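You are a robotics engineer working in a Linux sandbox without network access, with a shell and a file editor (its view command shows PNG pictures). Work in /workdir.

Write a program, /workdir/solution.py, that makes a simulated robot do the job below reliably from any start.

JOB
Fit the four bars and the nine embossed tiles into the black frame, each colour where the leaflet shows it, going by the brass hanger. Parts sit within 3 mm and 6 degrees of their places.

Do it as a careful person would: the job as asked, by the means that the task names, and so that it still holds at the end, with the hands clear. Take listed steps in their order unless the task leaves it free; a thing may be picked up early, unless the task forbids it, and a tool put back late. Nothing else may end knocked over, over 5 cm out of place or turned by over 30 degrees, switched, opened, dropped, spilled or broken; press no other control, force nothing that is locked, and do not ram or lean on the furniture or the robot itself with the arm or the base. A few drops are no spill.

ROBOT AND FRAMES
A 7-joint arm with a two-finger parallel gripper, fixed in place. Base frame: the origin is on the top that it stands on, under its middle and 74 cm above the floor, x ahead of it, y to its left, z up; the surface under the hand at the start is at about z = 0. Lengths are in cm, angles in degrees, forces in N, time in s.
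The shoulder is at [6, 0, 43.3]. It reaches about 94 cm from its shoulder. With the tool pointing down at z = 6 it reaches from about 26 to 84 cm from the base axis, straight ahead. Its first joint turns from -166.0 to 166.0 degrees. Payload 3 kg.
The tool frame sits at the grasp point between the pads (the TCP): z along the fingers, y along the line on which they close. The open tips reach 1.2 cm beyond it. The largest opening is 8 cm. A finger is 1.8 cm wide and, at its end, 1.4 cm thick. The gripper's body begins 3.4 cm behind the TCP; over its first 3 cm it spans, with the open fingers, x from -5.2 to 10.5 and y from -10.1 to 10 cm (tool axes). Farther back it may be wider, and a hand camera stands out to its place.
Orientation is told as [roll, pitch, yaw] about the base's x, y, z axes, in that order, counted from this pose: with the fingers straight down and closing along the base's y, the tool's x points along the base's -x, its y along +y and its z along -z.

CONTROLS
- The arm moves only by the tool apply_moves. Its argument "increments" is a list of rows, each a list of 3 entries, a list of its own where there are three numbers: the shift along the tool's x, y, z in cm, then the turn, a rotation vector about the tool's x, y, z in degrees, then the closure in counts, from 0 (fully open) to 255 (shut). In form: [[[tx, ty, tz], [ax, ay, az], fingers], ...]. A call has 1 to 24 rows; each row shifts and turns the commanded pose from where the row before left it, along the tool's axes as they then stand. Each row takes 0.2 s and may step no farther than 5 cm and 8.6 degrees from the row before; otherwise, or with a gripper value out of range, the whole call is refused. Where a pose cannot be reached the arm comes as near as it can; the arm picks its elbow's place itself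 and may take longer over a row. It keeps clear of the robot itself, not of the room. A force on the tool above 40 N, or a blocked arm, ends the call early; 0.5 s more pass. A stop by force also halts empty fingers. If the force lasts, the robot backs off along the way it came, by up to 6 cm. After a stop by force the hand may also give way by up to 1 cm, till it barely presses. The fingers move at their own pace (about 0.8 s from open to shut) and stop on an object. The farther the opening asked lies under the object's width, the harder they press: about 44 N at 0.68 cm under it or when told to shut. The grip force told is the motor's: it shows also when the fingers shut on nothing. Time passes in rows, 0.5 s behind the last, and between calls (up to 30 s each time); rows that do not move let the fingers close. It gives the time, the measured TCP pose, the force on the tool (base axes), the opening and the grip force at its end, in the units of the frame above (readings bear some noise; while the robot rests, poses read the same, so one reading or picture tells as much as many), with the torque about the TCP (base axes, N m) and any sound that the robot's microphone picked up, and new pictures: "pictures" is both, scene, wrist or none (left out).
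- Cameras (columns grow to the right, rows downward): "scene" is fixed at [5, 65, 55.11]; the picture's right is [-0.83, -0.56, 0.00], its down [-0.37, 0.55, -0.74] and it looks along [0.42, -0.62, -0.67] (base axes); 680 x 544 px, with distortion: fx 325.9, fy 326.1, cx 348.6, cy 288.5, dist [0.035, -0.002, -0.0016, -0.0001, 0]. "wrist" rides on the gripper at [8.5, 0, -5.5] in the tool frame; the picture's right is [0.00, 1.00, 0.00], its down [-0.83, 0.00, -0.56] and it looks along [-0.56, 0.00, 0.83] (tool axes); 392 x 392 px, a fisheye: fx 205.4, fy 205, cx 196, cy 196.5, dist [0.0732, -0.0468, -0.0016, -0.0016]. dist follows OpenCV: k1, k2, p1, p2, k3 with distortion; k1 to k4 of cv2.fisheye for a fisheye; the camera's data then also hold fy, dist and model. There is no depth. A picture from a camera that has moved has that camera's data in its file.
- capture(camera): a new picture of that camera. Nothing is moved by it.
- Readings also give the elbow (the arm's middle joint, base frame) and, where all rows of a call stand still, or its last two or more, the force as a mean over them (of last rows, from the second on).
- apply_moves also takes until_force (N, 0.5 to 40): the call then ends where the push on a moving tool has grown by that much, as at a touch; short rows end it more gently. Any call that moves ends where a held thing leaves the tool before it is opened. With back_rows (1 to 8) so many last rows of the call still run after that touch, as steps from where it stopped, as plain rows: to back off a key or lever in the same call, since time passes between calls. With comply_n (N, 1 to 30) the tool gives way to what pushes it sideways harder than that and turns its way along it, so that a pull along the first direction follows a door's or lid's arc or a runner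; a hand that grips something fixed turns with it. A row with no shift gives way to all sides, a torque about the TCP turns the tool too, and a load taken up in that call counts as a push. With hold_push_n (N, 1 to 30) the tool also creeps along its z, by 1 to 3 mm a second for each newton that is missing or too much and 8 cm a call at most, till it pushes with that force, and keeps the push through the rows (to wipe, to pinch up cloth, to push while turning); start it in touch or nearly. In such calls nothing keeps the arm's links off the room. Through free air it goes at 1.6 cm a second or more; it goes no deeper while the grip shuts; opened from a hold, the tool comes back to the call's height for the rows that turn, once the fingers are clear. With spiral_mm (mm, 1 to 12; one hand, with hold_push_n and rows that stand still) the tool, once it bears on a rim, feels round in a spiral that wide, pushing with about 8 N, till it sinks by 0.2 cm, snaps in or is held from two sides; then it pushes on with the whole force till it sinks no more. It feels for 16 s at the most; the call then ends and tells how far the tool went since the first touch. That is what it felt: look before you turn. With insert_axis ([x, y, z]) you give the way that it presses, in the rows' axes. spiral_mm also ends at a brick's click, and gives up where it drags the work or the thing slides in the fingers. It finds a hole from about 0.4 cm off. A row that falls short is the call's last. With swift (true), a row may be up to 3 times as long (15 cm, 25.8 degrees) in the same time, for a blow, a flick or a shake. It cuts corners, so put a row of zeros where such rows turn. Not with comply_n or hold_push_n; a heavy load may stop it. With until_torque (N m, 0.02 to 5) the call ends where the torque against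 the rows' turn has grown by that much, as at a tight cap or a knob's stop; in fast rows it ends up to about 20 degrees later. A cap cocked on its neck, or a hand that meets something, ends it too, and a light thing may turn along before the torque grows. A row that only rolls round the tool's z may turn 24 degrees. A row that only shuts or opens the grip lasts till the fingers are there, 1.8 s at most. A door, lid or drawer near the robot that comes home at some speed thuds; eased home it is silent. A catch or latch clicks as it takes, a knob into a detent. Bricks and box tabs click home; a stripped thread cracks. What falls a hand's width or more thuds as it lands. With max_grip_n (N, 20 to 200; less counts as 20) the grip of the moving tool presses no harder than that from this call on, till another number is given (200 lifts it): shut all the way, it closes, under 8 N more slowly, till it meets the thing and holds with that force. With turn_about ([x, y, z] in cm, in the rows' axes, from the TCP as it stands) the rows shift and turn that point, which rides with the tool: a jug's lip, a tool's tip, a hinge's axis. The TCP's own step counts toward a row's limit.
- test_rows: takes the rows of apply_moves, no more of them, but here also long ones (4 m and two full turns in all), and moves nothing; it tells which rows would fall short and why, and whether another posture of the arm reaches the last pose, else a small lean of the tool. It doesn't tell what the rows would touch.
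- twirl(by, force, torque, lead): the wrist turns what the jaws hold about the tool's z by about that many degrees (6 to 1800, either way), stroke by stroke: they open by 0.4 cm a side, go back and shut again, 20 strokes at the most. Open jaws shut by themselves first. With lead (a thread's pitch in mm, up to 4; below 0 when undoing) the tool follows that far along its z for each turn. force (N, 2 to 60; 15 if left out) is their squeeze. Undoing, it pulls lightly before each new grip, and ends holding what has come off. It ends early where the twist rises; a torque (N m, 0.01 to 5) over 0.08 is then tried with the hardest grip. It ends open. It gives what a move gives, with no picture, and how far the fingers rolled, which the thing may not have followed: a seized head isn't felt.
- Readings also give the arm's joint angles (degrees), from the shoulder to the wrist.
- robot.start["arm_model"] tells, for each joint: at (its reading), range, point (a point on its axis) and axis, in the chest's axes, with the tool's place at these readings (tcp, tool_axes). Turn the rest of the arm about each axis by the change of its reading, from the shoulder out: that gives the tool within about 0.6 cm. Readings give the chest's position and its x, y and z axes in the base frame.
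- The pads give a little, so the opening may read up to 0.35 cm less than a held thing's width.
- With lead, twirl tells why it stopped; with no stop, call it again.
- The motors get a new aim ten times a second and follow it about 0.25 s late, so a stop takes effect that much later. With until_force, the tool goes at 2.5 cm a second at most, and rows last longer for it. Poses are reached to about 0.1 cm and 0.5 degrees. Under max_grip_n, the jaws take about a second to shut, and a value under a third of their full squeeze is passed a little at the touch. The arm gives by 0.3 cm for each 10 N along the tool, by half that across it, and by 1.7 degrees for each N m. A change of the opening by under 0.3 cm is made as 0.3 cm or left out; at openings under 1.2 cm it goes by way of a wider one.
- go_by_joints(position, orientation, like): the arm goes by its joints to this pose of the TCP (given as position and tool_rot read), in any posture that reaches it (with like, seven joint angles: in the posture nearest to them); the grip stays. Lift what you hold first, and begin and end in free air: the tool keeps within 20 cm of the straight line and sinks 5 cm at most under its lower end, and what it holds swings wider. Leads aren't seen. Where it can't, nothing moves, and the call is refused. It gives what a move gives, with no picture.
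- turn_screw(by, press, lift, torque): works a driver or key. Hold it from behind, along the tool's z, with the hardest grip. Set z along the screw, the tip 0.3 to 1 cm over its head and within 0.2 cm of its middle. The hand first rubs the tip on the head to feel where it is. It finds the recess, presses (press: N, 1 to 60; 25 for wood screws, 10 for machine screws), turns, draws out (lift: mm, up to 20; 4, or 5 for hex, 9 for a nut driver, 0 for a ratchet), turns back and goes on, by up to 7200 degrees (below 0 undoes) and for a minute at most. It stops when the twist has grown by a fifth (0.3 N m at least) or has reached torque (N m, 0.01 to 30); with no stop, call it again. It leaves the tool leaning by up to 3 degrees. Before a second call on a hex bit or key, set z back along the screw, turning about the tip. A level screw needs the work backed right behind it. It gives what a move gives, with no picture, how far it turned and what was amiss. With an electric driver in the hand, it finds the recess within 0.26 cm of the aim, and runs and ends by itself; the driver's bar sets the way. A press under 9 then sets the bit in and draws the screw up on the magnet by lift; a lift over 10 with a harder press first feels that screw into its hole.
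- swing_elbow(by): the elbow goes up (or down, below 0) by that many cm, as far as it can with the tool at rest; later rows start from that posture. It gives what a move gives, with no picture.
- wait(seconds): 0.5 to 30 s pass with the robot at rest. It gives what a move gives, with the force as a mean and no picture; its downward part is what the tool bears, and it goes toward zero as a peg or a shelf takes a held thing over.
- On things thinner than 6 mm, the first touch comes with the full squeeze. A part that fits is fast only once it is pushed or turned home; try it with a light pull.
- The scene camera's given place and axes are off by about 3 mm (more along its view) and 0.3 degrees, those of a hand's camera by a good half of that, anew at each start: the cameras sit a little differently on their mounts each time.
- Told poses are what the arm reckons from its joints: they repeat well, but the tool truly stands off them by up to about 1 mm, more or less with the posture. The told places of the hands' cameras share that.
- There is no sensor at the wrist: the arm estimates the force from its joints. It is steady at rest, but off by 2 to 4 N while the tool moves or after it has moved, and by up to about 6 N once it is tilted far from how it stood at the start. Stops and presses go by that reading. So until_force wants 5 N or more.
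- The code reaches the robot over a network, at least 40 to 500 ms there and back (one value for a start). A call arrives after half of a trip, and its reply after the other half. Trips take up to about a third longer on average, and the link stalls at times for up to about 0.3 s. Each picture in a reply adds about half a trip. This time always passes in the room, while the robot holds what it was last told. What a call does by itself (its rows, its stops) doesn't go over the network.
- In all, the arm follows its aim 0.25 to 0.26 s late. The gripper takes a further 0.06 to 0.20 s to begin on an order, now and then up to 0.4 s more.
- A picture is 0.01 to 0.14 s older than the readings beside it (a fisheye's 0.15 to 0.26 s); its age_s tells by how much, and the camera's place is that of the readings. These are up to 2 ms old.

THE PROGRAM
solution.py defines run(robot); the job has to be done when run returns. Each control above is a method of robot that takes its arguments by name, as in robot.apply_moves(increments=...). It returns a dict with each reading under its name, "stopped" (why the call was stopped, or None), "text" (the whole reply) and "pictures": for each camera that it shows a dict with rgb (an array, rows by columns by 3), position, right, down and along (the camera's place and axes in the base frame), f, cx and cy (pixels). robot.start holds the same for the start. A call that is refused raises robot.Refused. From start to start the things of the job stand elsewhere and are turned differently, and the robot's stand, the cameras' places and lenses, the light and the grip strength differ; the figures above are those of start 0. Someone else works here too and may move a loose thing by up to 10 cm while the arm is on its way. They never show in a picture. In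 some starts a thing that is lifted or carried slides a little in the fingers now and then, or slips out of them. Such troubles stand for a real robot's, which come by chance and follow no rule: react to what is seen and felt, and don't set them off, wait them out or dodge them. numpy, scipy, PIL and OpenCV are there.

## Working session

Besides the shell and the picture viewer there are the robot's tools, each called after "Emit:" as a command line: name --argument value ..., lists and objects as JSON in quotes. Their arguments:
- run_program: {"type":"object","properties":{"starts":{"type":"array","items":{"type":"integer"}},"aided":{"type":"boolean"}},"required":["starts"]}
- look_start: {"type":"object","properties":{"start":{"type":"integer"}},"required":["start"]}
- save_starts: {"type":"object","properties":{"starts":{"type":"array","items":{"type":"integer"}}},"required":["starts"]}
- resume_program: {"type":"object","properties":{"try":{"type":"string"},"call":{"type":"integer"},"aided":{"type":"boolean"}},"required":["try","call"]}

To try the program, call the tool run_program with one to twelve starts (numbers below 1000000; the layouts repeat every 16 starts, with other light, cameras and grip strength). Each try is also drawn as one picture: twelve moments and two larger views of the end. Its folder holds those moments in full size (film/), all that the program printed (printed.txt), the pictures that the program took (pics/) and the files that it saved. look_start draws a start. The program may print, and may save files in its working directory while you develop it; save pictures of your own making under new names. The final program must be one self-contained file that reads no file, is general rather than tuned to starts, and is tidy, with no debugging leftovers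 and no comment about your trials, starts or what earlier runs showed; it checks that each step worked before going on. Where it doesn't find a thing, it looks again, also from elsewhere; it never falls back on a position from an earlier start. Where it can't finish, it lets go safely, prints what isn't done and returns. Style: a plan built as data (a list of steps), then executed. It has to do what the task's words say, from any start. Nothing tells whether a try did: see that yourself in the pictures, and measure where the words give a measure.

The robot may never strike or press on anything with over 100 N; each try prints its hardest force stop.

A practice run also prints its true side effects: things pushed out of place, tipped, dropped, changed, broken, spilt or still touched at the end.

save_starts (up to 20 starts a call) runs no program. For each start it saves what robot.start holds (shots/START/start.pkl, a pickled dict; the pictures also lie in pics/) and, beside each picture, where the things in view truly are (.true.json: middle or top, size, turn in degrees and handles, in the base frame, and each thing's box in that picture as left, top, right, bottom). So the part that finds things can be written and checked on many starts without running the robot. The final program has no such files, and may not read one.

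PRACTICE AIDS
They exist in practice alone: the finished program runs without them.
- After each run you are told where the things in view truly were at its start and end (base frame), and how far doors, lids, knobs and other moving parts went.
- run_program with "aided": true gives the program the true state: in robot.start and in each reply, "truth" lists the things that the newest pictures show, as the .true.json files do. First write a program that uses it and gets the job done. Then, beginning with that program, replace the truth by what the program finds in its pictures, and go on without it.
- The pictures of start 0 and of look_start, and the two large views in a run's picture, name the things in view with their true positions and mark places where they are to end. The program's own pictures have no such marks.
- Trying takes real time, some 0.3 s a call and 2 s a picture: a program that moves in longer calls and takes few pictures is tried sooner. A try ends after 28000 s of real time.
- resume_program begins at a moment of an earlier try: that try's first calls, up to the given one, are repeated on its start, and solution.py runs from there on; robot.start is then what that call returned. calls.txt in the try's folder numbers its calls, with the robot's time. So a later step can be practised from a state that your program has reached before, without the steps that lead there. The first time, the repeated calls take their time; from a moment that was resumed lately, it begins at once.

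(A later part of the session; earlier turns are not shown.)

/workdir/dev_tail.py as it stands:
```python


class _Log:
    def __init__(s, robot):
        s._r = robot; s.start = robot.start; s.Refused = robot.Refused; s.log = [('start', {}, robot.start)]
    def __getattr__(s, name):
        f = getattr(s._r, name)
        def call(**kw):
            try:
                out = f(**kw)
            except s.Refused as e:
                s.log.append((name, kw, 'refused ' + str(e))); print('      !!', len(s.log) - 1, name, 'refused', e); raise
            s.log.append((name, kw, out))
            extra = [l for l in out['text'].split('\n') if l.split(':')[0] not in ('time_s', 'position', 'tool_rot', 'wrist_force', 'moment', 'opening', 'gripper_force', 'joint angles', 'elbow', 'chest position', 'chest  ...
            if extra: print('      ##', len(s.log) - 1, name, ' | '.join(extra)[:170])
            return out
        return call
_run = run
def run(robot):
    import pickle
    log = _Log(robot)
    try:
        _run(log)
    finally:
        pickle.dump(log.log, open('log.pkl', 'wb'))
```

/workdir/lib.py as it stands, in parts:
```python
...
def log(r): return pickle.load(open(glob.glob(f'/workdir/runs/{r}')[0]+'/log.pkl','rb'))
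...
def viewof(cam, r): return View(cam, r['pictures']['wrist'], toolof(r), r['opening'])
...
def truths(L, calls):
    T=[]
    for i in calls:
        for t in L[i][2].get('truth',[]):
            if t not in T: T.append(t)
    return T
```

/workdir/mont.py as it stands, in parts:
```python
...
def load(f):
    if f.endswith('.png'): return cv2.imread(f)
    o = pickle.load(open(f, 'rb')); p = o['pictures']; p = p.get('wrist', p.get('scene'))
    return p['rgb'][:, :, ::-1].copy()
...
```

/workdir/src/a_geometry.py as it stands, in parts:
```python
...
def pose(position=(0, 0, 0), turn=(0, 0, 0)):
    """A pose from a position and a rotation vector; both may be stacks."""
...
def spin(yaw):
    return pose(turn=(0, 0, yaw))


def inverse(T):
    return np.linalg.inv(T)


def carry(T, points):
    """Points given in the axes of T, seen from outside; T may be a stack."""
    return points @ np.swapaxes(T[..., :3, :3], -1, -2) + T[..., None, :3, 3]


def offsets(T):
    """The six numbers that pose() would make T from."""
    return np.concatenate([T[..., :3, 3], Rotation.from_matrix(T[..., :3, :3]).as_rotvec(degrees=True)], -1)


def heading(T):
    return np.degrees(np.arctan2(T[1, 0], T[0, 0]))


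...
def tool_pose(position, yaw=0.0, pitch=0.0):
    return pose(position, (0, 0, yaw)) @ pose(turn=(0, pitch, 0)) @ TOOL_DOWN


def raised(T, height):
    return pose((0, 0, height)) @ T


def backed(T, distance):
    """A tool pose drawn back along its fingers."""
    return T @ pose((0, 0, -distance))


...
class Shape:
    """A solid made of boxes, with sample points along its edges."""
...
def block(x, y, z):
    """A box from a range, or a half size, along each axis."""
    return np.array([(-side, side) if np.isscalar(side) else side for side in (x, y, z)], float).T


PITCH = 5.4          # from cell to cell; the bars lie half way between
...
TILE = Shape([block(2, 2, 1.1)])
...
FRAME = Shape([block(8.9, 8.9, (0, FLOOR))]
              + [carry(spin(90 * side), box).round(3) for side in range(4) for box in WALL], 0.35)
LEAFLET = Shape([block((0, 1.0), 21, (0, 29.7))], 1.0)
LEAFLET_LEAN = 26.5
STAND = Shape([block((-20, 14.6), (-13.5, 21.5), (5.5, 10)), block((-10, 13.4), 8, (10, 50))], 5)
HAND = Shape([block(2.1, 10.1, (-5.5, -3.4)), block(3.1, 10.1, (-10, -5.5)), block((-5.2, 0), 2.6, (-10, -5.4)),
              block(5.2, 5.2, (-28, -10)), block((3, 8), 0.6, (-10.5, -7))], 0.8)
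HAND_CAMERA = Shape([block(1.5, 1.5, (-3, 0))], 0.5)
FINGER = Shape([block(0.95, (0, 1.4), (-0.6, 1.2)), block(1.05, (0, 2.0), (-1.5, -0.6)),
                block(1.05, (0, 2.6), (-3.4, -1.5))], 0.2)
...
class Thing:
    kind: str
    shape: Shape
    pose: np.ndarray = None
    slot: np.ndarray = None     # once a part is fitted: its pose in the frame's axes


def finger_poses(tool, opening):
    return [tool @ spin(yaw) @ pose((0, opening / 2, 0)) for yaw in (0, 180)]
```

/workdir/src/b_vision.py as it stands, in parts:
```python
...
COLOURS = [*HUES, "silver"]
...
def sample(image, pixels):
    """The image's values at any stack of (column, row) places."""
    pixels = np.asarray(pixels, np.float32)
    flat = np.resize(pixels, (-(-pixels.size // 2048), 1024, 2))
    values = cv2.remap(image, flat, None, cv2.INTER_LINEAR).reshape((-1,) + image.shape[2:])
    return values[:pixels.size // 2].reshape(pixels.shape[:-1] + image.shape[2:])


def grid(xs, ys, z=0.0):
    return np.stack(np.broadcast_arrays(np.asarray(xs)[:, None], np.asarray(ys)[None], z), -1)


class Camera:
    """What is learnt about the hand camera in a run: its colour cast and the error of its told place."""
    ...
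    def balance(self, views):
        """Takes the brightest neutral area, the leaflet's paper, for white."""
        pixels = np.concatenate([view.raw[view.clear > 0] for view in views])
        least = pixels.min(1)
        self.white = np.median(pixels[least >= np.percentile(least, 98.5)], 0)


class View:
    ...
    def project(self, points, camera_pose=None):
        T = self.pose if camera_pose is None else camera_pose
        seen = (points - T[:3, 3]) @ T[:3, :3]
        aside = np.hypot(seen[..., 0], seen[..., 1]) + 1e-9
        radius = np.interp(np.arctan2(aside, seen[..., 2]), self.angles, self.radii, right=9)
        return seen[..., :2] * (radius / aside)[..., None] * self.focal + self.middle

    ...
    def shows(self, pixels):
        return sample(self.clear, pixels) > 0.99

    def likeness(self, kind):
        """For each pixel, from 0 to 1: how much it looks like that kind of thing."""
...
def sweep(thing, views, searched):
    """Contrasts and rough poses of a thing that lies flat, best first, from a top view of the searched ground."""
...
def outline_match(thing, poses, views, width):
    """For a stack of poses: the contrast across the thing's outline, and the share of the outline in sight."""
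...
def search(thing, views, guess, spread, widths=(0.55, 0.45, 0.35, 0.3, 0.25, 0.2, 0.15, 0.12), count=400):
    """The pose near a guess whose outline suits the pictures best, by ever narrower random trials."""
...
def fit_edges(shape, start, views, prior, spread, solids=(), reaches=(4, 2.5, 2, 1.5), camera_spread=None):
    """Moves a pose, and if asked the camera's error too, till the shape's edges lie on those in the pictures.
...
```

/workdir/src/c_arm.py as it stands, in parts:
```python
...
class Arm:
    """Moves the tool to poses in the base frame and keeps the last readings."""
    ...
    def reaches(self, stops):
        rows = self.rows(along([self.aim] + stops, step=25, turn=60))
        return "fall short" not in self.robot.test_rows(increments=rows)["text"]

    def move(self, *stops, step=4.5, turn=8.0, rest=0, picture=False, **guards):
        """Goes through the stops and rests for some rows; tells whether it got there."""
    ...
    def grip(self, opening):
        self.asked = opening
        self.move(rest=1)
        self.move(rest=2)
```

View /workdir/v/a.png

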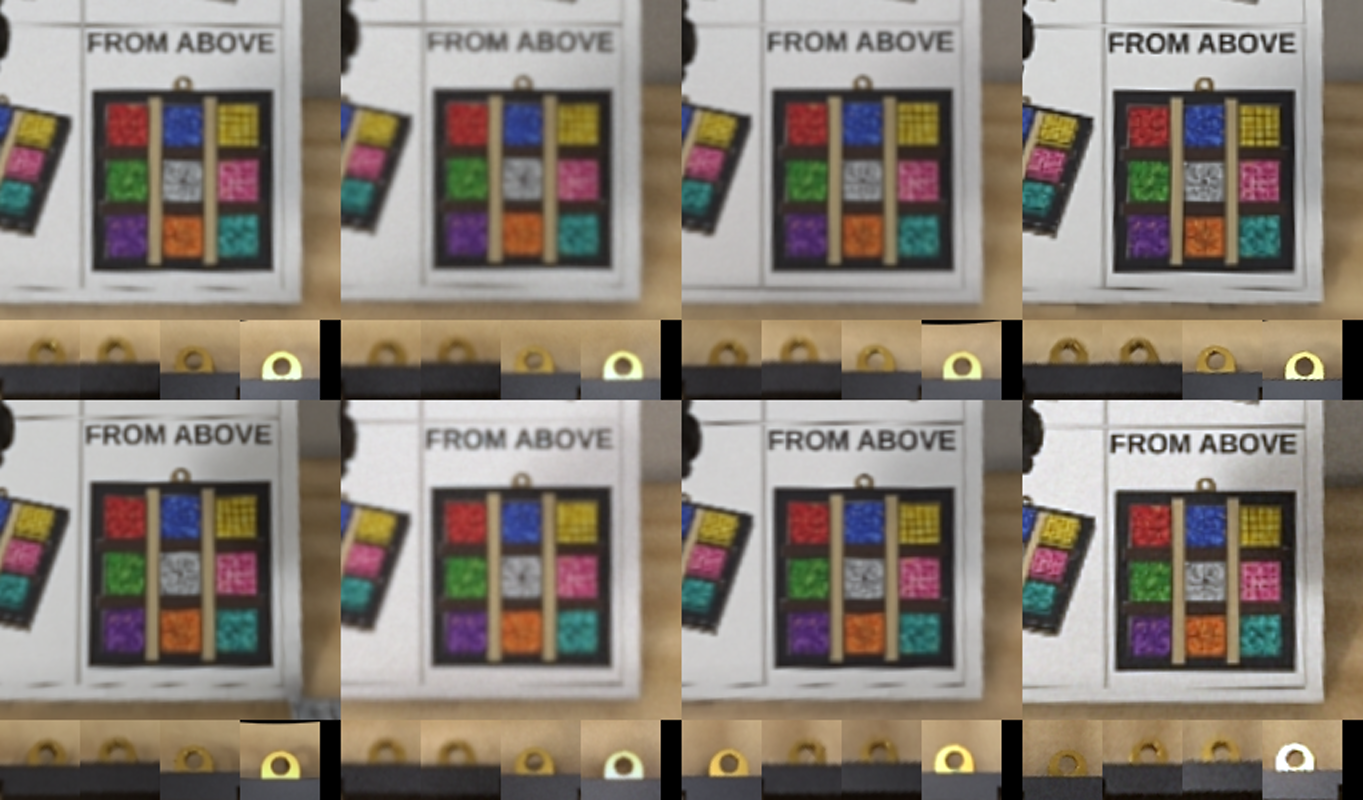

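```bash
cd /workdir; export OMP_NUM_THREADS=1; sed -i "s/'taken', 'mean force')/'taken', 'mean force', \"joints allow a turn about the tool's z of\")/" dev_tail.py
python3 - <<'E'
import pickle
for s in range(16):
    st=pickle.load(open(f'/workdir/shots/{s}/start.pkl','rb')); print(s,st['position'],st['tool_rot'],end=' | ')
E
cat > exp.py <<'E'

def run(robot):
    np.set_printoptions(precision=2, suppress=True, linewidth=200)
    arm = Arm(robot)
    arm.move(raised(arm.aim, 4), tool_pose((33, -7, 32)), tool_pose((30.5, 17.7, 12)), tool_pose((30.5, 17.7, 3)))
    for op in (8, 4.5, 1.5, 0):
        arm.grip(op)
        arm.move(tool_pose((30.5, 17.7, 3)), rest=1); f0 = arm.reading['wrist_force']
        ok = arm.move(tool_pose((30.5, 17.7, 0.5)), step=0.15, until_force=6)
        print(op, ok, arm.reading['position'], f0, arm.reading['wrist_force'], arm.opening)
        arm.move(rest=2); print('   rest', arm.reading['position'], arm.reading['wrist_force'])
        arm.move(tool_pose((30.5, 17.7, 3)), rest=1); print('   up', arm.reading['position'])
    arm.grip(5)
    arm.move(tool_pose((30.5, 17.7, 8)))
    for (x, y, yaw) in [(24, 22, 180), (21, -6, 180), (30, 17, -90), (40, -10, -20), (25, 45, 100), (33, 15, 200), (25, 45, -60), (30, 17, 90), (21, -13, 160), (35, 20, 0)]:
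        goal = tool_pose((x, y, 8), yaw)
        r = arm.reaches([goal]); ok = arm.move(goal, rest=1)
        print((x, y, yaw), r, ok, np.array(arm.reading['joint angles']), offsets(inverse(goal) @ arm.tool))
    for k in range(3):
        goal = tool_pose((28 + 2 * k, 20 - 3 * k, 6), 90 * k)
        arm.move(raised(goal, 1), goal, rest=1)
        for i in range(4):
            print('   settle', offsets(inverse(goal) @ arm.tool))
            arm.aim = arm.tool; arm.move(goal, rest=1)
        for i in range(3):
            arm.move(raised(goal, -0.2 * (i + 1)), rest=1); print('   down', offsets(inverse(raised(goal, -0.2 * (i + 1))) @ arm.tool))
    arm.reading = robot.swing_elbow(by=15); print(np.array(arm.reading['joint angles']), arm.reading['position'])
E
cat src/a_geometry.py src/c_arm.py exp.py dev_tail.py > solution.py
```

```text
0 [48.02, -7.03, 28.05] [0.0, 0.0, 0.0] | 1 [54.61, 9.4, 25.04] [-0.1, 0.0, 0.0] | 2 [29.52, 29.55, 30.2] [0.1, 0.0, -0.1] | 3 [48.9, 12.52, 32.25] [0.0, 0.0, 0.0] | 4 [46.7, -13.1, 29.83] [0.0, -0.1, 0.0] | 5 [14.28, 52.76, 26.15] [0.0, 0.0, -0.1] | 6 [49.35, 26.32, 29.01] [0.0, 0.1, 0.1] | 7 [55.65, -6.29, 25.46] [0.0, -0.1, -0.1] | 8 [32.8, 26.89, 31.69] [0.0, 0.0, 0.1] | 9 [28.91, 38.56, 31.79] [0.1, -0.1, 0.1] | 10 [47.62, -1.85, 34.0] [0.0, 0.0, 0.0] | 11 [47.48, -14.2, 32.08] [0.0, 0.0, 0.0] | 12 [40.75, 21.97, 23.89] [0.0, -0.1, 0.0] | 13 [25.16, 34.39, 23.97] [0.0, 0.0, 0.0] | 14 [46.54, 13.72, 34.4] [0.0, 0.0, 0.0] | 15 [17.89, 40.44, 26.39] [0.0, 0.0, 0.1] | 
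```

Emit:
run_program --starts '[0]'

```text
start 0: the program ran to its end; ended at 144 s after 81 calls; force stops 0; side effects: none; picture: runs/007_start0/film.png
truly, at the start (base frame, cm): tile frame middle [31.1, 17.7, 0.9], turned -88.0 degrees; dark bar middle [20.9, 40.7, 1.4], turned -80.0 degrees; dark bar middle [30.2, 50.1, 1.4], turned -83.0 degrees; pale bar middle [25.2, 45.9, 1.4], turned 104.0 degrees; pale bar middle [40.8, 47.2, 1.4], turned 114.0 degrees; purple embossed tile middle [33.0, -6.9, 1.9], turned -56.0 degrees; orange embossed tile middle [42.0, -14.3, 1.9], turned 14.0 degrees; teal embossed tile middle [21.1, -6.0, 1.9], turned -88.0 degrees; green embossed tile middle [21.4, -13.6, 1.9], turned -88.0 degrees; silver embossed tile middle [37.5, 3.6, 1.9], turned -177.0 degrees; pink embossed tile middle [20.9, 1.6, 1.9], turned -88.0 degrees; red embossed tile middle [40.5, -5.4, 1.9], turned 147.0 degrees; blue embossed tile middle [28.5, 1.8, 1.9], turned -88.0 degrees; yellow embossed tile middle [31.4, -20.2, 1.8], turned -121.0 degrees; inked tile board middle [29.7, -6.7, 0.4], turned -88.0 degrees; tile panel leaflet middle [57.6, 20.2, 13.3], turned -87.0 degrees
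truly, at the end (base frame, cm): tile frame middle [31.1, 17.7, 0.9], turned -88.0 degrees; dark bar middle [20.9, 40.7, 1.4], turned -80.0 degrees; dark bar middle [30.2, 50.1, 1.4], turned -83.0 degrees; pale bar middle [25.2, 45.9, 1.4], turned 104.0 degrees; pale bar middle [40.8, 47.2, 1.4], turned 114.0 degrees; purple embossed tile middle [33.0, -6.9, 1.9], turned -56.0 degrees; teal embossed tile middle [21.1, -6.0, 1.9], turned -88.0 degrees; green embossed tile middle [21.4, -13.6, 1.9], turned -88.0 degrees; silver embossed tile middle [37.5, 3.6, 1.9], turned -177.0 degrees; pink embossed tile middle [20.9, 1.6, 1.9], turned -88.0 degrees; red embossed tile middle [40.5, -5.4, 1.9], turned 147.0 degrees; blue embossed tile middle [28.5, 1.8, 1.9], turned -88.0 degrees; inked tile board middle [29.7, -6.7, 0.4], turned -88.0 degrees; tile panel leaflet middle [57.6, 20.2, 13.3], turned -87.0 degrees; frame bar board middle [28.6, 50.9, 0.4], turned -83.0 degrees
 0.07  0.14 -0.    0.5   0.3 ]
(25, 45, 100) True True [-48.6 -61.7 124.3 127.   83.5  47.2 -84.1] [-0.09 -0.07  0.04 -0.2   0.1  -0.1 ]
      ## 46 test_rows would fall short: row 2 (row 2: the arm would meet the robot's body; short by 4.6 cm and 15.0 degrees; another posture of the arm reaches the last pose)
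      ## 47 apply_moves out of reach, approached as far as the arm can: row 12 (row 12: the arm would meet the robot's body; short by 2.3 cm and 7.0 degrees)
(33, 15, 200) False False [ -50.8  -68.1  119.5  153.9  106.9   57.6 -208.5] [ 0.45 -4.67 -0.04 -0.01  0.1  15.3 ]
(25, 45, -60) True True [-48.5 -61.2 124.4 127.4  83.6  47.2  75.1] [ 0.02 -0.2   0.    0.5   0.2  -0.5 ]
(30, 17, 90) True True [ -51.7  -63.1  121.4  157.9  108.8   54.  -118.3] [ 0.01  0.02 -0.03 -0.5  -0.2  -0.2 ]
      ## 53 test_rows would fall short: row 2 (row 2: joint 4, 7 at its end (1 is at the shoulder); short by 9.5 cm and 21.0 degrees; another posture of the arm reaches the last pose)
      ## 54 apply_moves out of reach, approached as far as the arm can: row 7 (row 7: joint 4, 7 at its end (1 is at the shoulder); short by 2.4 cm and 5.0 degrees)
(21, -13, 160) False False [ -74.7  -67.1  131.2  173.8  128.7   63.2 -208.8] [-0.27 -9.35  0.1  -0.16 -0.23 20.6 ]
(35, 20, 0) True True [-83.6 -41.1 137.8 148.2  91.9  26.2 -30.2] [0.13 0.04 0.16 0.1  0.   0.  ]
   settle [ 0.14  0.02  0.17  0.1  -0.   -0.1 ]
   settle [ 0.01 -0.01 -0.02  0.1  -0.   -0.1 ]
   settle [-0.04  0.03 -0.01  0.1  -0.   -0.1 ]
   settle [-0.04  0.02 -0.01 -0.3   0.3  -0.1 ]
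   down [ 0.03 -0.03  0.    0.1   0.    0.4 ]
   down [ 0.03 -0.03  0.03  0.1   0.    0.4 ]
   down [ 0.03 -0.03  0.    0.1   0.    0.4 ]
   settle [0.03 0.04 0.06 0.1  0.2  0.2 ]
   settle [-0.01 -0.04 -0.03  0.1   0.2   0.2 ]
   settle [ 0.05  0.05 -0.04 -0.2  -0.2  -0.3 ]
   settle [-0.04 -0.01  0.07  0.1   0.2   0.2 ]
   down [-0.04  0.01 -0.04 -0.2  -0.2  -0.3 ]
   down [-0.03 -0.02 -0.03 -0.2  -0.2  -0.3 ]
   down [-0.03 -0.01 -0.02 -0.2  -0.2  -0.3 ]
   settle [-0.04 -0.04  0.08  0.5   0.21  1.3 ]
   settle [-0.04 -0.04  0.08  0.2  -0.3   0.8 ]
   settle [-0.04 -0.04  0.08  0.2  -0.2   0.8 ]
   settle [-0.04 -0.04  0.08  0.2  -0.2   0.8 ]
   down [-0.02 -0.05  0.05  0.2  -0.3   0.8 ]
   down [-0.03 -0.05  0.04  0.2  -0.2   0.8 ]
   down [-0.05 -0.07  0.05  0.2  -0.2   0.8 ]
      ## 81 swing_elbow out of reach, approached as far as the arm can: row 1
[ -50.7  -80.7  123.9  156.5  118.3   68.7 -209. ] [31.95, 14.07, 5.36]
```

```bash
cd /workdir; head -32 runs/007_start0/printed.txt | cut -c1-220; python3 - <<'E'
import pickle
L=pickle.load(open('/workdir/runs/007_start0/log.pkl','rb'))
for i in (1,2,3): print(L[i][2]['position'],L[i][2]['joint angles'])
print(L[0][2]['arm_model'])
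E
```

```text
      ## 1 apply_moves out of reach, approached as far as the arm can: row 9 (row 9: the arm would meet the robot's body; short by 4.0 cm and 0.0 degrees)
      ## 4 apply_moves out of reach, approached as far as the arm can: row 1 (row 1: the arm would meet the robot's body; short by 4.2 cm and 0.0 degrees)
8 True [31.93, 3.22, 22.87] [-0.2, 0.4, 1.8] [-0.4, 0.7, 0.8] 7.99
   rest [31.93, 3.22, 22.87] [-0.3, 0.7, 0.8]
   up [31.93, 3.21, 25.41]
4.5 True [31.96, 3.19, 23.3] [-0.1, 1.3, 1.0] [0.2, 0.3, 0.5] 4.49
   rest [31.96, 3.19, 23.3] [0.3, 0.1, 0.6]
   up [31.91, 3.21, 25.79]
1.5 True [31.97, 3.24, 23.93] [1.2, 0.3, 0.5] [-0.5, 2.6, 1.2] 1.49
   rest [31.97, 3.24, 23.93] [-0.4, 2.6, 1.3]
   up [31.94, 3.23, 26.4]
0 True [31.94, 3.23, 24.37] [-0.7, 0.3, 0.1] [-0.6, 0.8, 0.7] 0.0
   rest [31.94, 3.23, 24.36] [-0.5, 0.8, 0.9]
   up [31.91, 3.22, 26.86]
      ## 36 test_rows would fall short: row 1, 2, 3, 4 (row 1: the arm would meet the robot's body; short by 0.5 cm and 11.0 degrees; no clear posture reaches the last pose from here; it does 
      ## 37 apply_moves out of reach, approached as far as the arm can: row 5 (row 5: the arm would meet the robot's body; short by 0.2 cm and 4.0 degrees)
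(24, 22, 180) False False [-50.5 -98.7  67.3 171.5  68.8 101.8 -77.9] [  6.68  17.89 -23.86   0.17   0.09 144.5 ]
      ## 38 test_rows would fall short: row 1, 2, 3 (row 1: the arm would meet the robot's body; short by 9.1 cm and 47.0 degrees; another posture of the arm reaches the last pose)
      ## 39 apply_moves out of reach, approached as far as the arm can: row 1 (row 1: the arm would meet the robot's body; short by 1.4 cm and 7.0 degrees)
(21, -6, 180) False False [-50.2 -98.6  67.4 171.7  68.9 101.6 -78.2] [  9.6  -10.02 -23.74   0.17   0.09 144.2 ]
      ## 40 test_rows would fall short: row 1, 2, 3 (row 1: the arm would meet the robot's body; short by 8.9 cm and 42.0 degrees; another posture of the arm reaches the last pose)
      ## 41 apply_moves out of reach, approached as far as the arm can: row 1 (row 1: the arm would meet the robot's body; short by 1.6 cm and 7.0 degrees)
(30, 17, -90) False False [-50.2 -98.7  67.4 171.7  68.9 101.6 -77.7] [ -12.98    0.6   -23.74   -0.05   -0.17 -125.3 ]
(40, -10, -20) True True [-100.5  -83.4  115.8  150.   109.1   71.8  -51.8] [ 0.07  0.07  0.14 -0.    0.5   0.3 ]
(25, 45, 100) True True [-48.6 -61.7 124.3 127.   83.5  47.2 -84.1] [-0.09 -0.07  0.04 -0.2   0.1  -0.1 ]
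      ## 46 test_rows would fall short: row 2 (row 2: the arm would meet the robot's body; short by 4.6 cm and 15.0 degrees; another posture of the arm reaches the last pose)
      ## 47 apply_moves out of reach, approached as far as the arm can: row 12 (row 12: the arm would meet the robot's body; short by 2.3 cm and 7.0 degrees)
(33, 15, 200) False False [ -50.8  -68.1  119.5  153.9  106.9   57.6 -208.5] [ 0.45 -4.67 -0.04 -0.01  0.1  15.3 ]
(25, 45, -60) True True [-48.5 -61.2 124.4 127.4  83.6  47.2  75.1] [ 0.02 -0.2   0.    0.5   0.2  -0.5 ]
(30, 17, 90) True True [ -51.7  -63.1  121.4  157.9  108.8   54.  -118.3] [ 0.01  0.02 -0.03 -0.5  -0.2  -0.2 ]
      ## 53 test_rows would fall short: row 2 (row 2: joint 4, 7 at its end (1 is at the shoulder); short by 9.5 cm and 21.0 degrees; another posture of the arm reaches the last pose)
      ## 54 apply_moves out of reach, approached as far as the arm can: row 7 (row 7: joint 4, 7 at its end (1 is at the shoulder); short by 2.4 cm and 5.0 degrees)
[32.04, 2.19, 24.54] [-49.9, -75.6, 80.3, 173.7, 78.8, 76.7, -43.5]
[32.05, 2.22, 24.54] [-49.9, -75.5, 80.3, 173.7, 78.8, 76.7, -43.6]
[32.05, 2.22, 24.54] [-49.9, -75.5, 80.3, 173.7, 78.8, 76.7, -43.6]
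{'at': [21.88, -6.66, -32.2, 150.77, -6.16, 35.01, -5.09], 'range': [[-164.0, 164.0], [-99.0, 99.0], [-164.0, 164.0], [6.0, 174.0], [-164.0, 164.0], [-33.0, 179.0], [-209.0, 119.0]], 'point': [[6.0, 0.0, 0.0], [6.0, 0.0, 0.0], [2.6, -1.37, 31.39], [10.67, -2.86, 32.2], [39.24, -6.29, 5.46], [39.24, -6.29, 5.46], [48.01, -7.07, -5.24]], 'axis': [[0.0, 0.0, 1.0], [-0.3727, 0.9279, 0.0], [-0.1076, -0.0432, 0.9933], [0.1757, 0.9825, 0.0618], [0.5717, -0.0508, -0.8189], [0.0888, 0.9961, 0.0003], [0.0003, 0.0002, -1.0]], 'slides': [False, False, False, False, False, False, False], 'tcp': [48.01, -7.07, -15.24], 'tool_axes': [[-1.0, 0.0001, -0.0003], [0.0001, 1.0, 0.0002], [0.0003, 0.0002, -1.0]]}
```

```bash
cd /workdir; export OMP_NUM_THREADS=1; cat > exp.py <<'E'

def run(robot):
    np.set_printoptions(precision=2, suppress=True, linewidth=200)
    arm = Arm(robot)
    def J(): return np.round(arm.reading['joint angles']).astype(int)
    def reset(x, y, z, yaw):
        az = np.degrees(np.arctan2(y, x - 6))
        arm.reading = robot.go_by_joints(position=[x, y, z], orientation=[0, 0, yaw], like=[az, 0, 0, 160, 0, 20, az - yaw]); arm.aim = tool_pose((x, y, z), yaw)
        print('reset', J(), arm.reading['time_s'])
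    arm.move(raised(arm.aim, 4), tool_pose((39, -7, 30)))
    reset(39, 5, 22, 0)
    arm.move(tool_pose((33, 17.7, 10)), tool_pose((30.5, 17.7, 3))); print(J())
    for op in (8, 4.5, 1.5, 0):
        arm.grip(op)
        arm.move(tool_pose((30.5, 17.7, 3)), rest=1); f0 = arm.reading['wrist_force']
        ok = arm.move(tool_pose((30.5, 17.7, 0.5)), step=0.15, until_force=6)
        print(op, ok, arm.reading['position'], f0, arm.reading['wrist_force'], arm.opening)
        arm.move(rest=2); print('   rest', arm.reading['position'], arm.reading['wrist_force'])
        arm.move(tool_pose((30.5, 17.7, 3)), rest=1); print('   up', arm.reading['position'])
    arm.grip(5)
    arm.move(tool_pose((30.5, 17.7, 8)))
    for (x, y, yaw) in [(30, 17, 180), (40, -10, -20), (25, 45, 100), (33, 15, 200), (25, 45, -30), (30, 17, 90), (35, -13, 160), (35, 20, 0), (30, 0, 180), (21, -6, 180), (30, -6, 180), (33, 20, 180), (33, 20, 90), (33, 20, 0), (40, 0, 0)]:
        goal = tool_pose((x, y, 7), yaw)
        r = arm.reaches([goal]); ok = r and arm.move(goal, rest=1)
        print((x, y, yaw), r, ok, J(), arm.reading['elbow'])
    arm.move(tool_pose((39, 5, 20), 0)); print(J())
    reset(39, 5, 20, 0)
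E
cat src/a_geometry.py src/c_arm.py exp.py dev_tail.py > solution.py
```

```text
(no output)
```

Emit:
run_program --starts '[0]'

```text
start 0: the program ran to its end; ended at 103 s after 64 calls; force stops 0; side effects: none; picture: runs/008_start0/film.png
truly, at the start (base frame, cm): tile frame middle [31.1, 17.7, 0.9], turned -88.0 degrees; dark bar middle [20.9, 40.7, 1.4], turned -80.0 degrees; dark bar middle [30.2, 50.1, 1.4], turned -83.0 degrees; pale bar middle [25.2, 45.9, 1.4], turned 104.0 degrees; pale bar middle [40.8, 47.2, 1.4], turned 114.0 degrees; purple embossed tile middle [33.0, -6.9, 1.9], turned -56.0 degrees; orange embossed tile middle [42.0, -14.3, 1.9], turned 14.0 degrees; teal embossed tile middle [21.1, -6.0, 1.9], turned -88.0 degrees; green embossed tile middle [21.4, -13.6, 1.9], turned -88.0 degrees; silver embossed tile middle [37.5, 3.6, 1.9], turned -177.0 degrees; pink embossed tile middle [20.9, 1.6, 1.9], turned -88.0 degrees; red embossed tile middle [40.5, -5.4, 1.9], turned 147.0 degrees; blue embossed tile middle [28.5, 1.8, 1.9], turned -88.0 degrees; yellow embossed tile middle [31.4, -20.2, 1.8], turned -121.0 degrees; inked tile board middle [29.7, -6.7, 0.4], turned -88.0 degrees; tile panel leaflet middle [57.6, 20.2, 13.3], turned -87.0 degrees
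truly, at the end (base frame, cm): tile frame middle [31.1, 17.7, 0.9], turned -88.0 degrees; dark bar middle [20.9, 40.7, 1.4], turned -80.0 degrees; dark bar middle [30.2, 50.1, 1.4], turned -83.0 degrees; pale bar middle [25.2, 45.9, 1.4], turned 104.0 degrees; pale bar middle [40.8, 47.2, 1.4], turned 114.0 degrees; purple embossed tile middle [33.0, -6.9, 1.9], turned -56.0 degrees; orange embossed tile middle [42.0, -14.3, 1.9], turned 14.0 degrees; teal embossed tile middle [21.1, -6.0, 1.9], turned -88.0 degrees; green embossed tile middle [21.4, -13.6, 1.9], turned -88.0 degrees; silver embossed tile middle [36.0, -1.1, 1.9], turned -179.0 degrees; pink embossed tile middle [20.9, 1.6, 1.9], turned -88.0 degrees; red embossed tile middle [40.5, -5.4, 1.9], turned 147.0 degrees; blue embossed tile middle [28.5, 1.8, 1.9], turned -88.0 degrees; yellow embossed tile middle [31.4, -20.2, 1.8], turned -121.0 degrees; inked tile board middle [29.7, -6.7, 0.4], turned -88.0 degrees; tile panel leaflet middle [57.6, 20.2, 13.3], turned -87.0 degrees
  39  -3 160  -6 -19  41]
      ## 7 apply_moves stopped in row 10: the force on the tool changed by as much as was asked; the commanded pose now lies on the row's line, as far along as the tool got
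8 False [30.53, 17.76, 1.82] [-0.5, 0.9, 0.5] [-0.1, 1.5, 1.8] 7.99
   rest [30.53, 17.76, 1.82] [-0.2, 1.8, 1.6]
   up [30.42, 17.67, 3.0]
      ## 13 apply_moves stopped in row 10: the force on the tool changed by as much as was asked; the commanded pose now lies on the row's line, as far along as the tool got
4.5 False [30.5, 17.7, 1.83] [-0.1, 1.1, 0.0] [1.3, 1.4, 0.8] 4.49
   rest [30.5, 17.7, 1.83] [1.5, 1.6, 1.0]
   up [30.45, 17.68, 2.95]
      ## 19 apply_moves stopped in row 10: the force on the tool changed by as much as was asked; the commanded pose now lies on the row's line, as far along as the tool got
1.5 False [30.46, 17.71, 1.83] [-0.3, 0.3, 0.3] [-0.5, 0.8, 0.1] 1.49
   rest [30.46, 17.71, 1.84] [-0.5, 0.8, 0.2]
   up [30.5, 17.64, 2.97]
      ## 25 apply_moves stopped in row 10: the force on the tool changed by as much as was asked; the commanded pose now lies on the row's line, as far along as the tool got
0 False [30.55, 17.64, 1.84] [-0.5, 0.2, 0.3] [-0.4, 1.8, 0.8] 0.0
   rest [30.55, 17.64, 1.84] [-0.4, 1.8, 1.0]
   up [30.44, 17.72, 2.93]
(30, 17, 180) True True [ 64  39 -38 157 -68 -24 -82] [21.59, 19.9, 63.99]
(40, -10, -20) True True [-17  30  -3 156 -18  -6  18] [27.6, -7.2, 66.71]
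(25, 45, 100) True True [ 52  37  10 133 -30  12 -11] [20.59, 20.9, 63.8]
(33, 15, 200) True True [  24   33   -9  145 -117   -6  -67] [28.32, 8.68, 65.61]
(25, 45, -30) True True [ 68  36  -1 134   3  10  95] [15.29, 23.41, 64.1]
(30, 17, 90) True True [ 58  35 -33 159 -62 -21   1] [22.39, 17.9, 65.1]
(35, -13, 160) True True [   5   41  -40  149  -83  -25 -105] [32.0, -3.22, 62.89]
(35, 20, 0) True True [ 34  29   5 157  17  -7  20] [24.49, 13.1, 66.81]
(30, 0, 180) True True [ -11   31    0  149 -151    0  -40] [28.88, -4.4, 66.12]
(21, -6, 180) True True [ -44   29    8  161 -159   11  -58] [23.11, -14.8, 66.9]
(30, -6, 180) True True [ -32   31    3  151 -137    2  -72] [26.0, -11.79, 66.28]
(33, 20, 180) True True [ -1  33  20 149 -92  10 -72] [29.81, 2.49, 65.61]
(33, 20, 90) True True [ -3  34  22 149 -92  12  18] [29.97, 1.8, 65.41]
(33, 20, 0) True True [ -5  34  24 149 -93  13 108] [30.1, 1.18, 65.3]
(40, 0, 0) True True [-23  32   7 148 -87   4  70] [28.01, -8.41, 66.01]
[-51  -8  66 167  26  18 -10]
reset [  5  -4   4 168   1  16   8] 103.0
```

```bash
cd /workdir; head -24 runs/008_start0/printed.txt | cut -c1-160
```

```text
reset [  8  -8   1 168   0  21   9] 3.0
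[ 38  39  -3 160  -6 -19  41]
      ## 7 apply_moves stopped in row 10: the force on the tool changed by as much as was asked; the commanded pose now lies on the row's line, as far along as 
8 False [30.53, 17.76, 1.82] [-0.5, 0.9, 0.5] [-0.1, 1.5, 1.8] 7.99
   rest [30.53, 17.76, 1.82] [-0.2, 1.8, 1.6]
   up [30.42, 17.67, 3.0]
      ## 13 apply_moves stopped in row 10: the force on the tool changed by as much as was asked; the commanded pose now lies on the row's line, as far along as
4.5 False [30.5, 17.7, 1.83] [-0.1, 1.1, 0.0] [1.3, 1.4, 0.8] 4.49
   rest [30.5, 17.7, 1.83] [1.5, 1.6, 1.0]
   up [30.45, 17.68, 2.95]
      ## 19 apply_moves stopped in row 10: the force on the tool changed by as much as was asked; the commanded pose now lies on the row's line, as far along as
1.5 False [30.46, 17.71, 1.83] [-0.3, 0.3, 0.3] [-0.5, 0.8, 0.1] 1.49
   rest [30.46, 17.71, 1.84] [-0.5, 0.8, 0.2]
   up [30.5, 17.64, 2.97]
      ## 25 apply_moves stopped in row 10: the force on the tool changed by as much as was asked; the commanded pose now lies on the row's line, as far along as
0 False [30.55, 17.64, 1.84] [-0.5, 0.2, 0.3] [-0.4, 1.8, 0.8] 0.0
   rest [30.55, 17.64, 1.84] [-0.4, 1.8, 1.0]
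   up [30.44, 17.72, 2.93]
(30, 17, 180) True True [ 64  39 -38 157 -68 -24 -82] [21.59, 19.9, 63.99]
(40, -10, -20) True True [-17  30  -3 156 -18  -6  18] [27.6, -7.2, 66.71]
(25, 45, 100) True True [ 52  37  10 133 -30  12 -11] [20.59, 20.9, 63.8]
(33, 15, 200) True True [  24   33   -9  145 -117   -6  -67] [28.32, 8.68, 65.61]
(25, 45, -30) True True [ 68  36  -1 134   3  10  95] [15.29, 23.41, 64.1]
(30, 17, 90) True True [ 58  35 -33 159 -62 -21   1] [22.39, 17.9, 65.1]
```

```bash
cd /workdir; export OMP_NUM_THREADS=1; python3 - <<'E'
s=open('src/a_geometry.py').read()
s=s.replace('''LEAFLET = Shape([block((0, 1.0), 21, (0, 29.7))], 1.0)
LEAFLET_LEAN = 26.5
''','''LEAFLET = Shape([block((0, 0.2), 21, (0, 30))], 1.0)
LEAFLET_LEAN = 28
LEAFLET_BULK = Shape([block((0, 15), 21, (0, 30))], 10)
''')
s=s.replace('''HAND_CAMERA = Shape([block(1.5, 1.5, (-3, 0))], 0.5)
''','''HAND_POINTS = np.concatenate([HAND.points, carry(pose((8.5, 0, -5.5), (0, -34, 0)),
                                                 Shape([block(1.5, 1.5, (-3, 0))], 0.5).points)])
''')
s=s.replace('''def backed(T, distance):''','''def moved_to(T, x=None, z=None):
    return pose((0 if x is None else x - T[0, 3], 0, 0 if z is None else z - T[2, 3])) @ T


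def levelled(T):
    return pose(T[:3, 3], (0, 0, heading(T)))


def apart(a, b):
    return np.linalg.norm(a[:3, 3] - b[:3, 3])


def backed(T, distance):''')
s=s.replace('''    slot: np.ndarray = None     # once a part is fitted: its pose in the frame's axes
''','''    slot: np.ndarray = None     # once a part is fitted: its pose in the frame's axes

    @property
    def name(self):
        return {FRAME: "frame", LEAFLET: "leaflet", TILE: f"{self.kind} tile"}.get(self.shape, f"{self.kind} bar")

    @property
    def width(self):
        return 2 * self.shape.high[1]

    @property
    def turns(self):
        """The turns that leave it looking the same."""
        return [spin(yaw) for yaw in range(0, 360, 90 if self.shape in (TILE, FRAME) else 180)]

    def turned_like(self, T, model):
        return max((T @ turn for turn in self.turns), key=lambda turned: turned[:3, 0] @ model[:3, 0])


class Failed(Exception):
    """Something did not work out; the message says what."""
''')
open('src/a_geometry.py','w').write(s)

s=open('src/b_vision.py').read()
s+='''

def square_on(view, T, size):
    """Sample places for the four sides of a frame: it lies at T and is drawn that much smaller."""
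    return [lambda points, side=side: view.project(carry(T @ spin(90 * side), size * points)) for side in range(4)]


def hanger_turn(T, views, scale=1.0, height=0.5):
    """The quarter turn that points the x axis of a frame at T to its hanger, or None where that is not plain."""
    angles = np.radians(np.arange(-100, 101, 10))
    arc = np.stack([np.cos(angles), np.sin(angles), 0 * angles], -1)
    ring, around = [scale * (radius * arc + (9.55, 0, height)) for radius in (0.55, 1.25)]
    scores = []
    for side in range(4):
        contrasts = []
        for view in views:
            pixels = view.project(carry(T @ spin(90 * side), np.array([ring, around])))
            colours = np.log(sample(view.raw, pixels) + 0.05)
            if view.shows(pixels).all():
                contrasts.append(np.percentile(np.linalg.norm(colours[0] - colours[1], axis=-1), 35))
        scores.append(np.mean(contrasts) if contrasts else 0)
    second, best = np.sort(scores)[-2:]
    note("hanger", np.array(scores))  # dev
    return spin(90 * np.argmax(scores)) if best > max(0.15, 1.7 * second) else None


def find_leaflet(leaflet, views):
    feet = pose(grid(np.arange(36, 64), np.arange(-15, 60, 1.5)).reshape(-1, 3))
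    best, guess = 0, None
    for yaw in range(-20, 21, 4):
        poses = feet @ spin(yaw) @ pose(turn=(0, LEAFLET_LEAN, 0))
        merits = np.prod(outline_match(leaflet, poses, views, 0.8), 0)
        if merits.max() > best:
            best, guess = merits.max(), poses[merits.argmax()]
    if guess is None:
        return None
    spread = (0.7, 1.5, 0.3, 1, 2, 2)
    T, support = fit_edges(LEAFLET, search(leaflet, views, guess, spread), views, guess, spread)
    note("leaflet", offsets(T), support)  # dev
    return T if support > 0.6 else None


def read_leaflet(T, view):
    """From the drawing "from above": the colour of each cell, and whether the pale bars run towards the hanger."""
    scale = 0.506
    span = np.linspace(-8.2, 8.2, 21)
    sides = np.concatenate([carry(spin(90 * side), grid([8.2, 9.6], span)) for side in range(4)], 1)
    drawings = T @ pose(grid([0], np.arange(-18, -12, 0.1)).reshape(-1, 1, 3) + grid([0], [0], np.arange(4, 9, 0.1))[0],
                        ).reshape(-1, 4, 4) @ pose(turn=(0, -90, 0))
    wall, paper = [sample(view.likeness("dark"), view.project(carry(drawings, scale * line))).mean(1) for line in sides]
    drawing = drawings[np.argmax(wall - paper)]
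    turn = hanger_turn(drawing, [view], scale, 0)
    if turn is None or not view.shows(view.project(carry(drawing, scale * sides))).all():
        return None

    def looks(kind, points):
        return sample(view.likeness(kind), view.project(carry(drawing @ turn, scale * points))).mean()

    cells = list(itertools.product((1, 0, -1), repeat=2))
    patch = np.linspace(-1.2, 1.2, 7)
    likes = np.array([[looks(colour, grid(PITCH * row + patch, PITCH * column + patch)) for colour in COLOURS]
                      for row, column in cells])
    chosen = linear_sum_assignment(likes, maximize=True)
    stripes = grid(span * 0.8, [-PITCH / 2, PITCH / 2])
    note("cells", likes[chosen], looks("pale", stripes), looks("pale", stripes[..., [1, 0, 2]]))  # dev
    if np.sort(likes[chosen])[1] < 0.3:
        return None
    return ({cells[cell]: COLOURS[colour] for cell, colour in zip(*chosen)},
            looks("pale", stripes) > looks("pale", stripes[..., [1, 0, 2]]))
'''
a=s.index('def square_on'); b=s.index('def hanger_turn'); s=s[:a]+s[b:]
s=s.replace('''    drawings = T @ pose(grid([0], np.arange(-18, -12, 0.1)).reshape(-1, 1, 3) + grid([0], [0], np.arange(4, 9, 0.1))[0],
                        ).reshape(-1, 4, 4) @ pose(turn=(0, -90, 0))
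''','''    corner = grid(np.arange(4, 9, 0.1), np.arange(-18, -12, 0.1)).reshape(-1, 3)
    drawings = T @ pose(turn=(0, -90, 0)) @ pose(corner)
''')
open('src/b_vision.py','w').write(s)
E
cat > dev_head.py <<'E'
def note(*a):
    import numpy as np
    with np.printoptions(precision=2, suppress=True, linewidth=200):
        print('   ', *[round(float(x), 2) if isinstance(x, (float, np.floating)) else x for x in a])
E
sed -i "s#^exec(#exec(open('/workdir/dev_head.py').read()); exec(#" lib.py
cat > t5.py <<'E'
from lib import *
for s in map(int,sys.argv[1:]):
    L=log(f'006_start{s}'); cam=Camera(); vs=[viewof(cam,L[i][2]) for i in (2,3,4,5)]; cam.balance(vs); TR=truths(L,(2,3,4,5))
    fv=[viewof(cam,L[i][2]) for i in (6,7,8,9)]
    c=sweep(Thing('dark',FRAME),vs,lambda g:(g[...,0]>16)&(g[...,0]<50))[0][1]
    T,_=fit_edges(FRAME,c,fv+vs,c,[1,1,.02,.1,.1,5],reaches=(9,5,3,2,1.5),camera_spread=[.2]*3+[.25]*3)
    print(s,cam.error,heading(T@hanger_turn(T,fv)))
    t0=time.time(); P=find_leaflet(Thing('paper',LEAFLET),vs)
    r=read_leaflet(P,viewof(cam,L[11][2])); print('   ',r and (' '.join(c[:3] for c in r[0].values()),r[1]),round(time.time()-t0,1))
E
python3 t5.py 0 1 2 3 > v/o1.txt & python3 t5.py 4 5 9 13 > v/o2.txt; wait; cat v/o1.txt v/o2.txt
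```

```text
    hanger [0.39 0.17 0.25 0.09]
    hanger [0.45 0.1  0.22 0.19]
4 [-0.06  0.03  0.31 -0.28  0.01 -0.29] 9.977746190842076
    leaflet [46.29 20.2   0.53  0.94 29.39 -2.98] 0.97
    hanger [1.01 0.12 0.05 0.05]
    cells [1.   1.   0.99 1.   1.   1.   1.   0.99 1.  ] 0.44 0.05
    ('red blu yel gre sil pin pur ora tea', np.True_) 3.5
    hanger [0.1  0.16 0.11 0.42]
5 [ 0.07  0.01 -0.17 -0.18  0.27  0.03] -7.387823669525407
    leaflet [48.22 42.44  0.56  0.21 29.33 -0.7 ] 0.96
    hanger [0.74 0.08 0.05 0.07]
    cells [1.   1.   1.   1.   1.   1.   0.99 1.   1.  ] 0.54 0.08
    ('red blu yel gre sil pin pur ora tea', np.True_) 3.6
    hanger [0.44 0.11 0.1  0.1 ]
9 [-0.17 -0.03 -0.19 -0.16  0.11  0.16] 84.67150520731
    leaflet [47.77 37.88  0.57  0.94 29.21 -2.93] 0.97
    hanger [0.87 0.13 0.02 0.07]
    cells [1.   1.   0.99 1.   1.   1.   1.   0.99 1.  ] 0.47 0.06
    ('red blu yel gre sil pin pur ora tea', np.True_) 3.7
    hanger [0.42 0.12 0.15 0.11]
13 [ 0.1  -0.15 -0.   -0.11  0.17  0.06] 88.35316695340731
    leaflet [48.55 13.1   0.56  0.27 29.2  -0.86] 0.97
    hanger [0.96 0.07 0.03 0.09]
    cells [1.   1.   0.99 1.   1.   1.   0.99 0.99 1.  ] 0.49 0.08
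    ('red blu yel gre sil pin pur ora tea', np.True_) 3.9Traceback (most recent call last):
  File "/workdir/t5.py", line 7, in <module>
    print(s,cam.error,heading(T@hanger_turn(T,fv)))
                              ~^~~~~~~~~~~~~~~~~~
ValueError: matmul: Input operand 1 does not have enough dimensions (has 0, gufunc core with signature (n?,k),(k,m?)->(n?,m?) requires 1)
```

```bash
cd /workdir; export OMP_NUM_THREADS=1; python3 - <<'E'
s=open('src/b_vision.py').read()
a=s.index('    angles = np.radians(np.arange(-100'); b=s.index('        scores.append(np.mean(contrasts)')
s=s[:a]+'''    angles = np.radians(np.arange(-100, 101, 10))
    ring = 0.55 * np.stack([np.cos(angles), np.sin(angles), 0 * angles], -1)
    rings = scale * (ring + grid([9.55], [0, -1.9, 1.9], height)[0, :, None])
    scores = []
    for side in range(4):
        contrasts = []
        for view in views:
            pixels = view.project(carry(T @ spin(90 * side), rings))
            colours = np.log(sample(view.raw, pixels) + 0.05)
            if view.shows(pixels).all():
                contrasts.append(np.percentile(np.linalg.norm(colours[1:] - colours[0], axis=-1).min(0), 40))
'''+s[b:]
s=s.replace("feet = pose(grid(np.arange(36, 64), np.arange(-15, 60, 1.5))","feet = pose(grid(np.arange(36, 64), np.arange(-15, 60, 1.5), 0.5)")
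open('src/b_vision.py','w').write(s)
E
sed -i 's/LEAFLET_LEAN = 28/LEAFLET_LEAN = 29/' src/a_geometry.py
sed -i 's/fv+vs/fv/; s/^    t0=time.time(); P=/    if s>3: continue\n&/' t5.py
python3 t5.py 0 1 4 5 > v/o1.txt & python3 t5.py 2 3 9 13 > v/o2.txt; wait; cat v/o1.txt v/o2.txt
```

```text
    hanger [0.29 0.07 0.12 0.05]
0 [-0.04 -0.18  0.12  0.18  0.06  0.05] 1.6598780070965167
    leaflet [47.94 19.81  0.58 -0.71 29.55  2.32] 0.97
    hanger [0.81 0.01 0.01 0.01]
    cells [1.   1.   0.99 1.   1.   1.   1.   0.98 1.  ] 0.49 0.06
    ('red blu yel gre sil pin pur ora tea', np.True_) 3.8
    hanger [0.27 0.06 0.08 0.07]
1 [ 0.19 -0.27 -0.06 -0.18  0.1   0.06] 0.375511111338612
    leaflet [46.31 27.87  0.67 -0.35 29.43  0.72] 0.96
    hanger [0.61 0.01 0.01 0.01]
    cells [1. 1. 1. 1. 1. 1. 1. 1. 1.] 0.44 0.06
    ('red blu yel gre sil pin pur ora tea', np.True_) 3.7
    hanger [0.25 0.09 0.06 0.06]
4 [-0.09  0.05  0.33 -0.2   0.   -0.02] 9.716179225159761
    hanger [0.05 0.07 0.07 0.27]
5 [ 0.09  0.02 -0.16 -0.13  0.19  0.1 ] -7.487687205342698
    hanger [0.25 0.06 0.07 0.12]
2 [ 0.24  0.08  0.3  -0.14  0.11  0.01] 7.549933025872278
    leaflet [46.79 39.96  0.56 -0.18 28.9   0.61] 0.96
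    hanger [0.8  0.01 0.01 0.01]
    cells [1.   1.   1.   1.   1.   1.   1.   0.98 1.  ] 0.43 0.05
    ('red blu yel gre sil pin pur ora tea', np.True_) 4.0
    hanger [0.34 0.05 0.05 0.08]
3 [ 0.05 -0.12  0.14 -0.06  0.11  0.08] -0.10979304993890443
    leaflet [45.53 21.54  0.55 -0.36 29.81  1.3 ] 0.97
    hanger [0.83 0.03 0.01 0.02]
    cells [1.   1.   0.97 1.   1.   1.   0.99 0.95 1.  ] 0.48 0.06
    ('red blu yel gre sil pin pur ora tea', np.True_) 3.6
    hanger [0.3  0.06 0.07 0.03]
9 [-0.16  0.01 -0.17 -0.01  0.09  0.13] 84.68538796216225
    hanger [0.2  0.07 0.07 0.05]
13 [ 0.09 -0.09  0.02  0.06  0.16  0.21] 88.21474562678269
```

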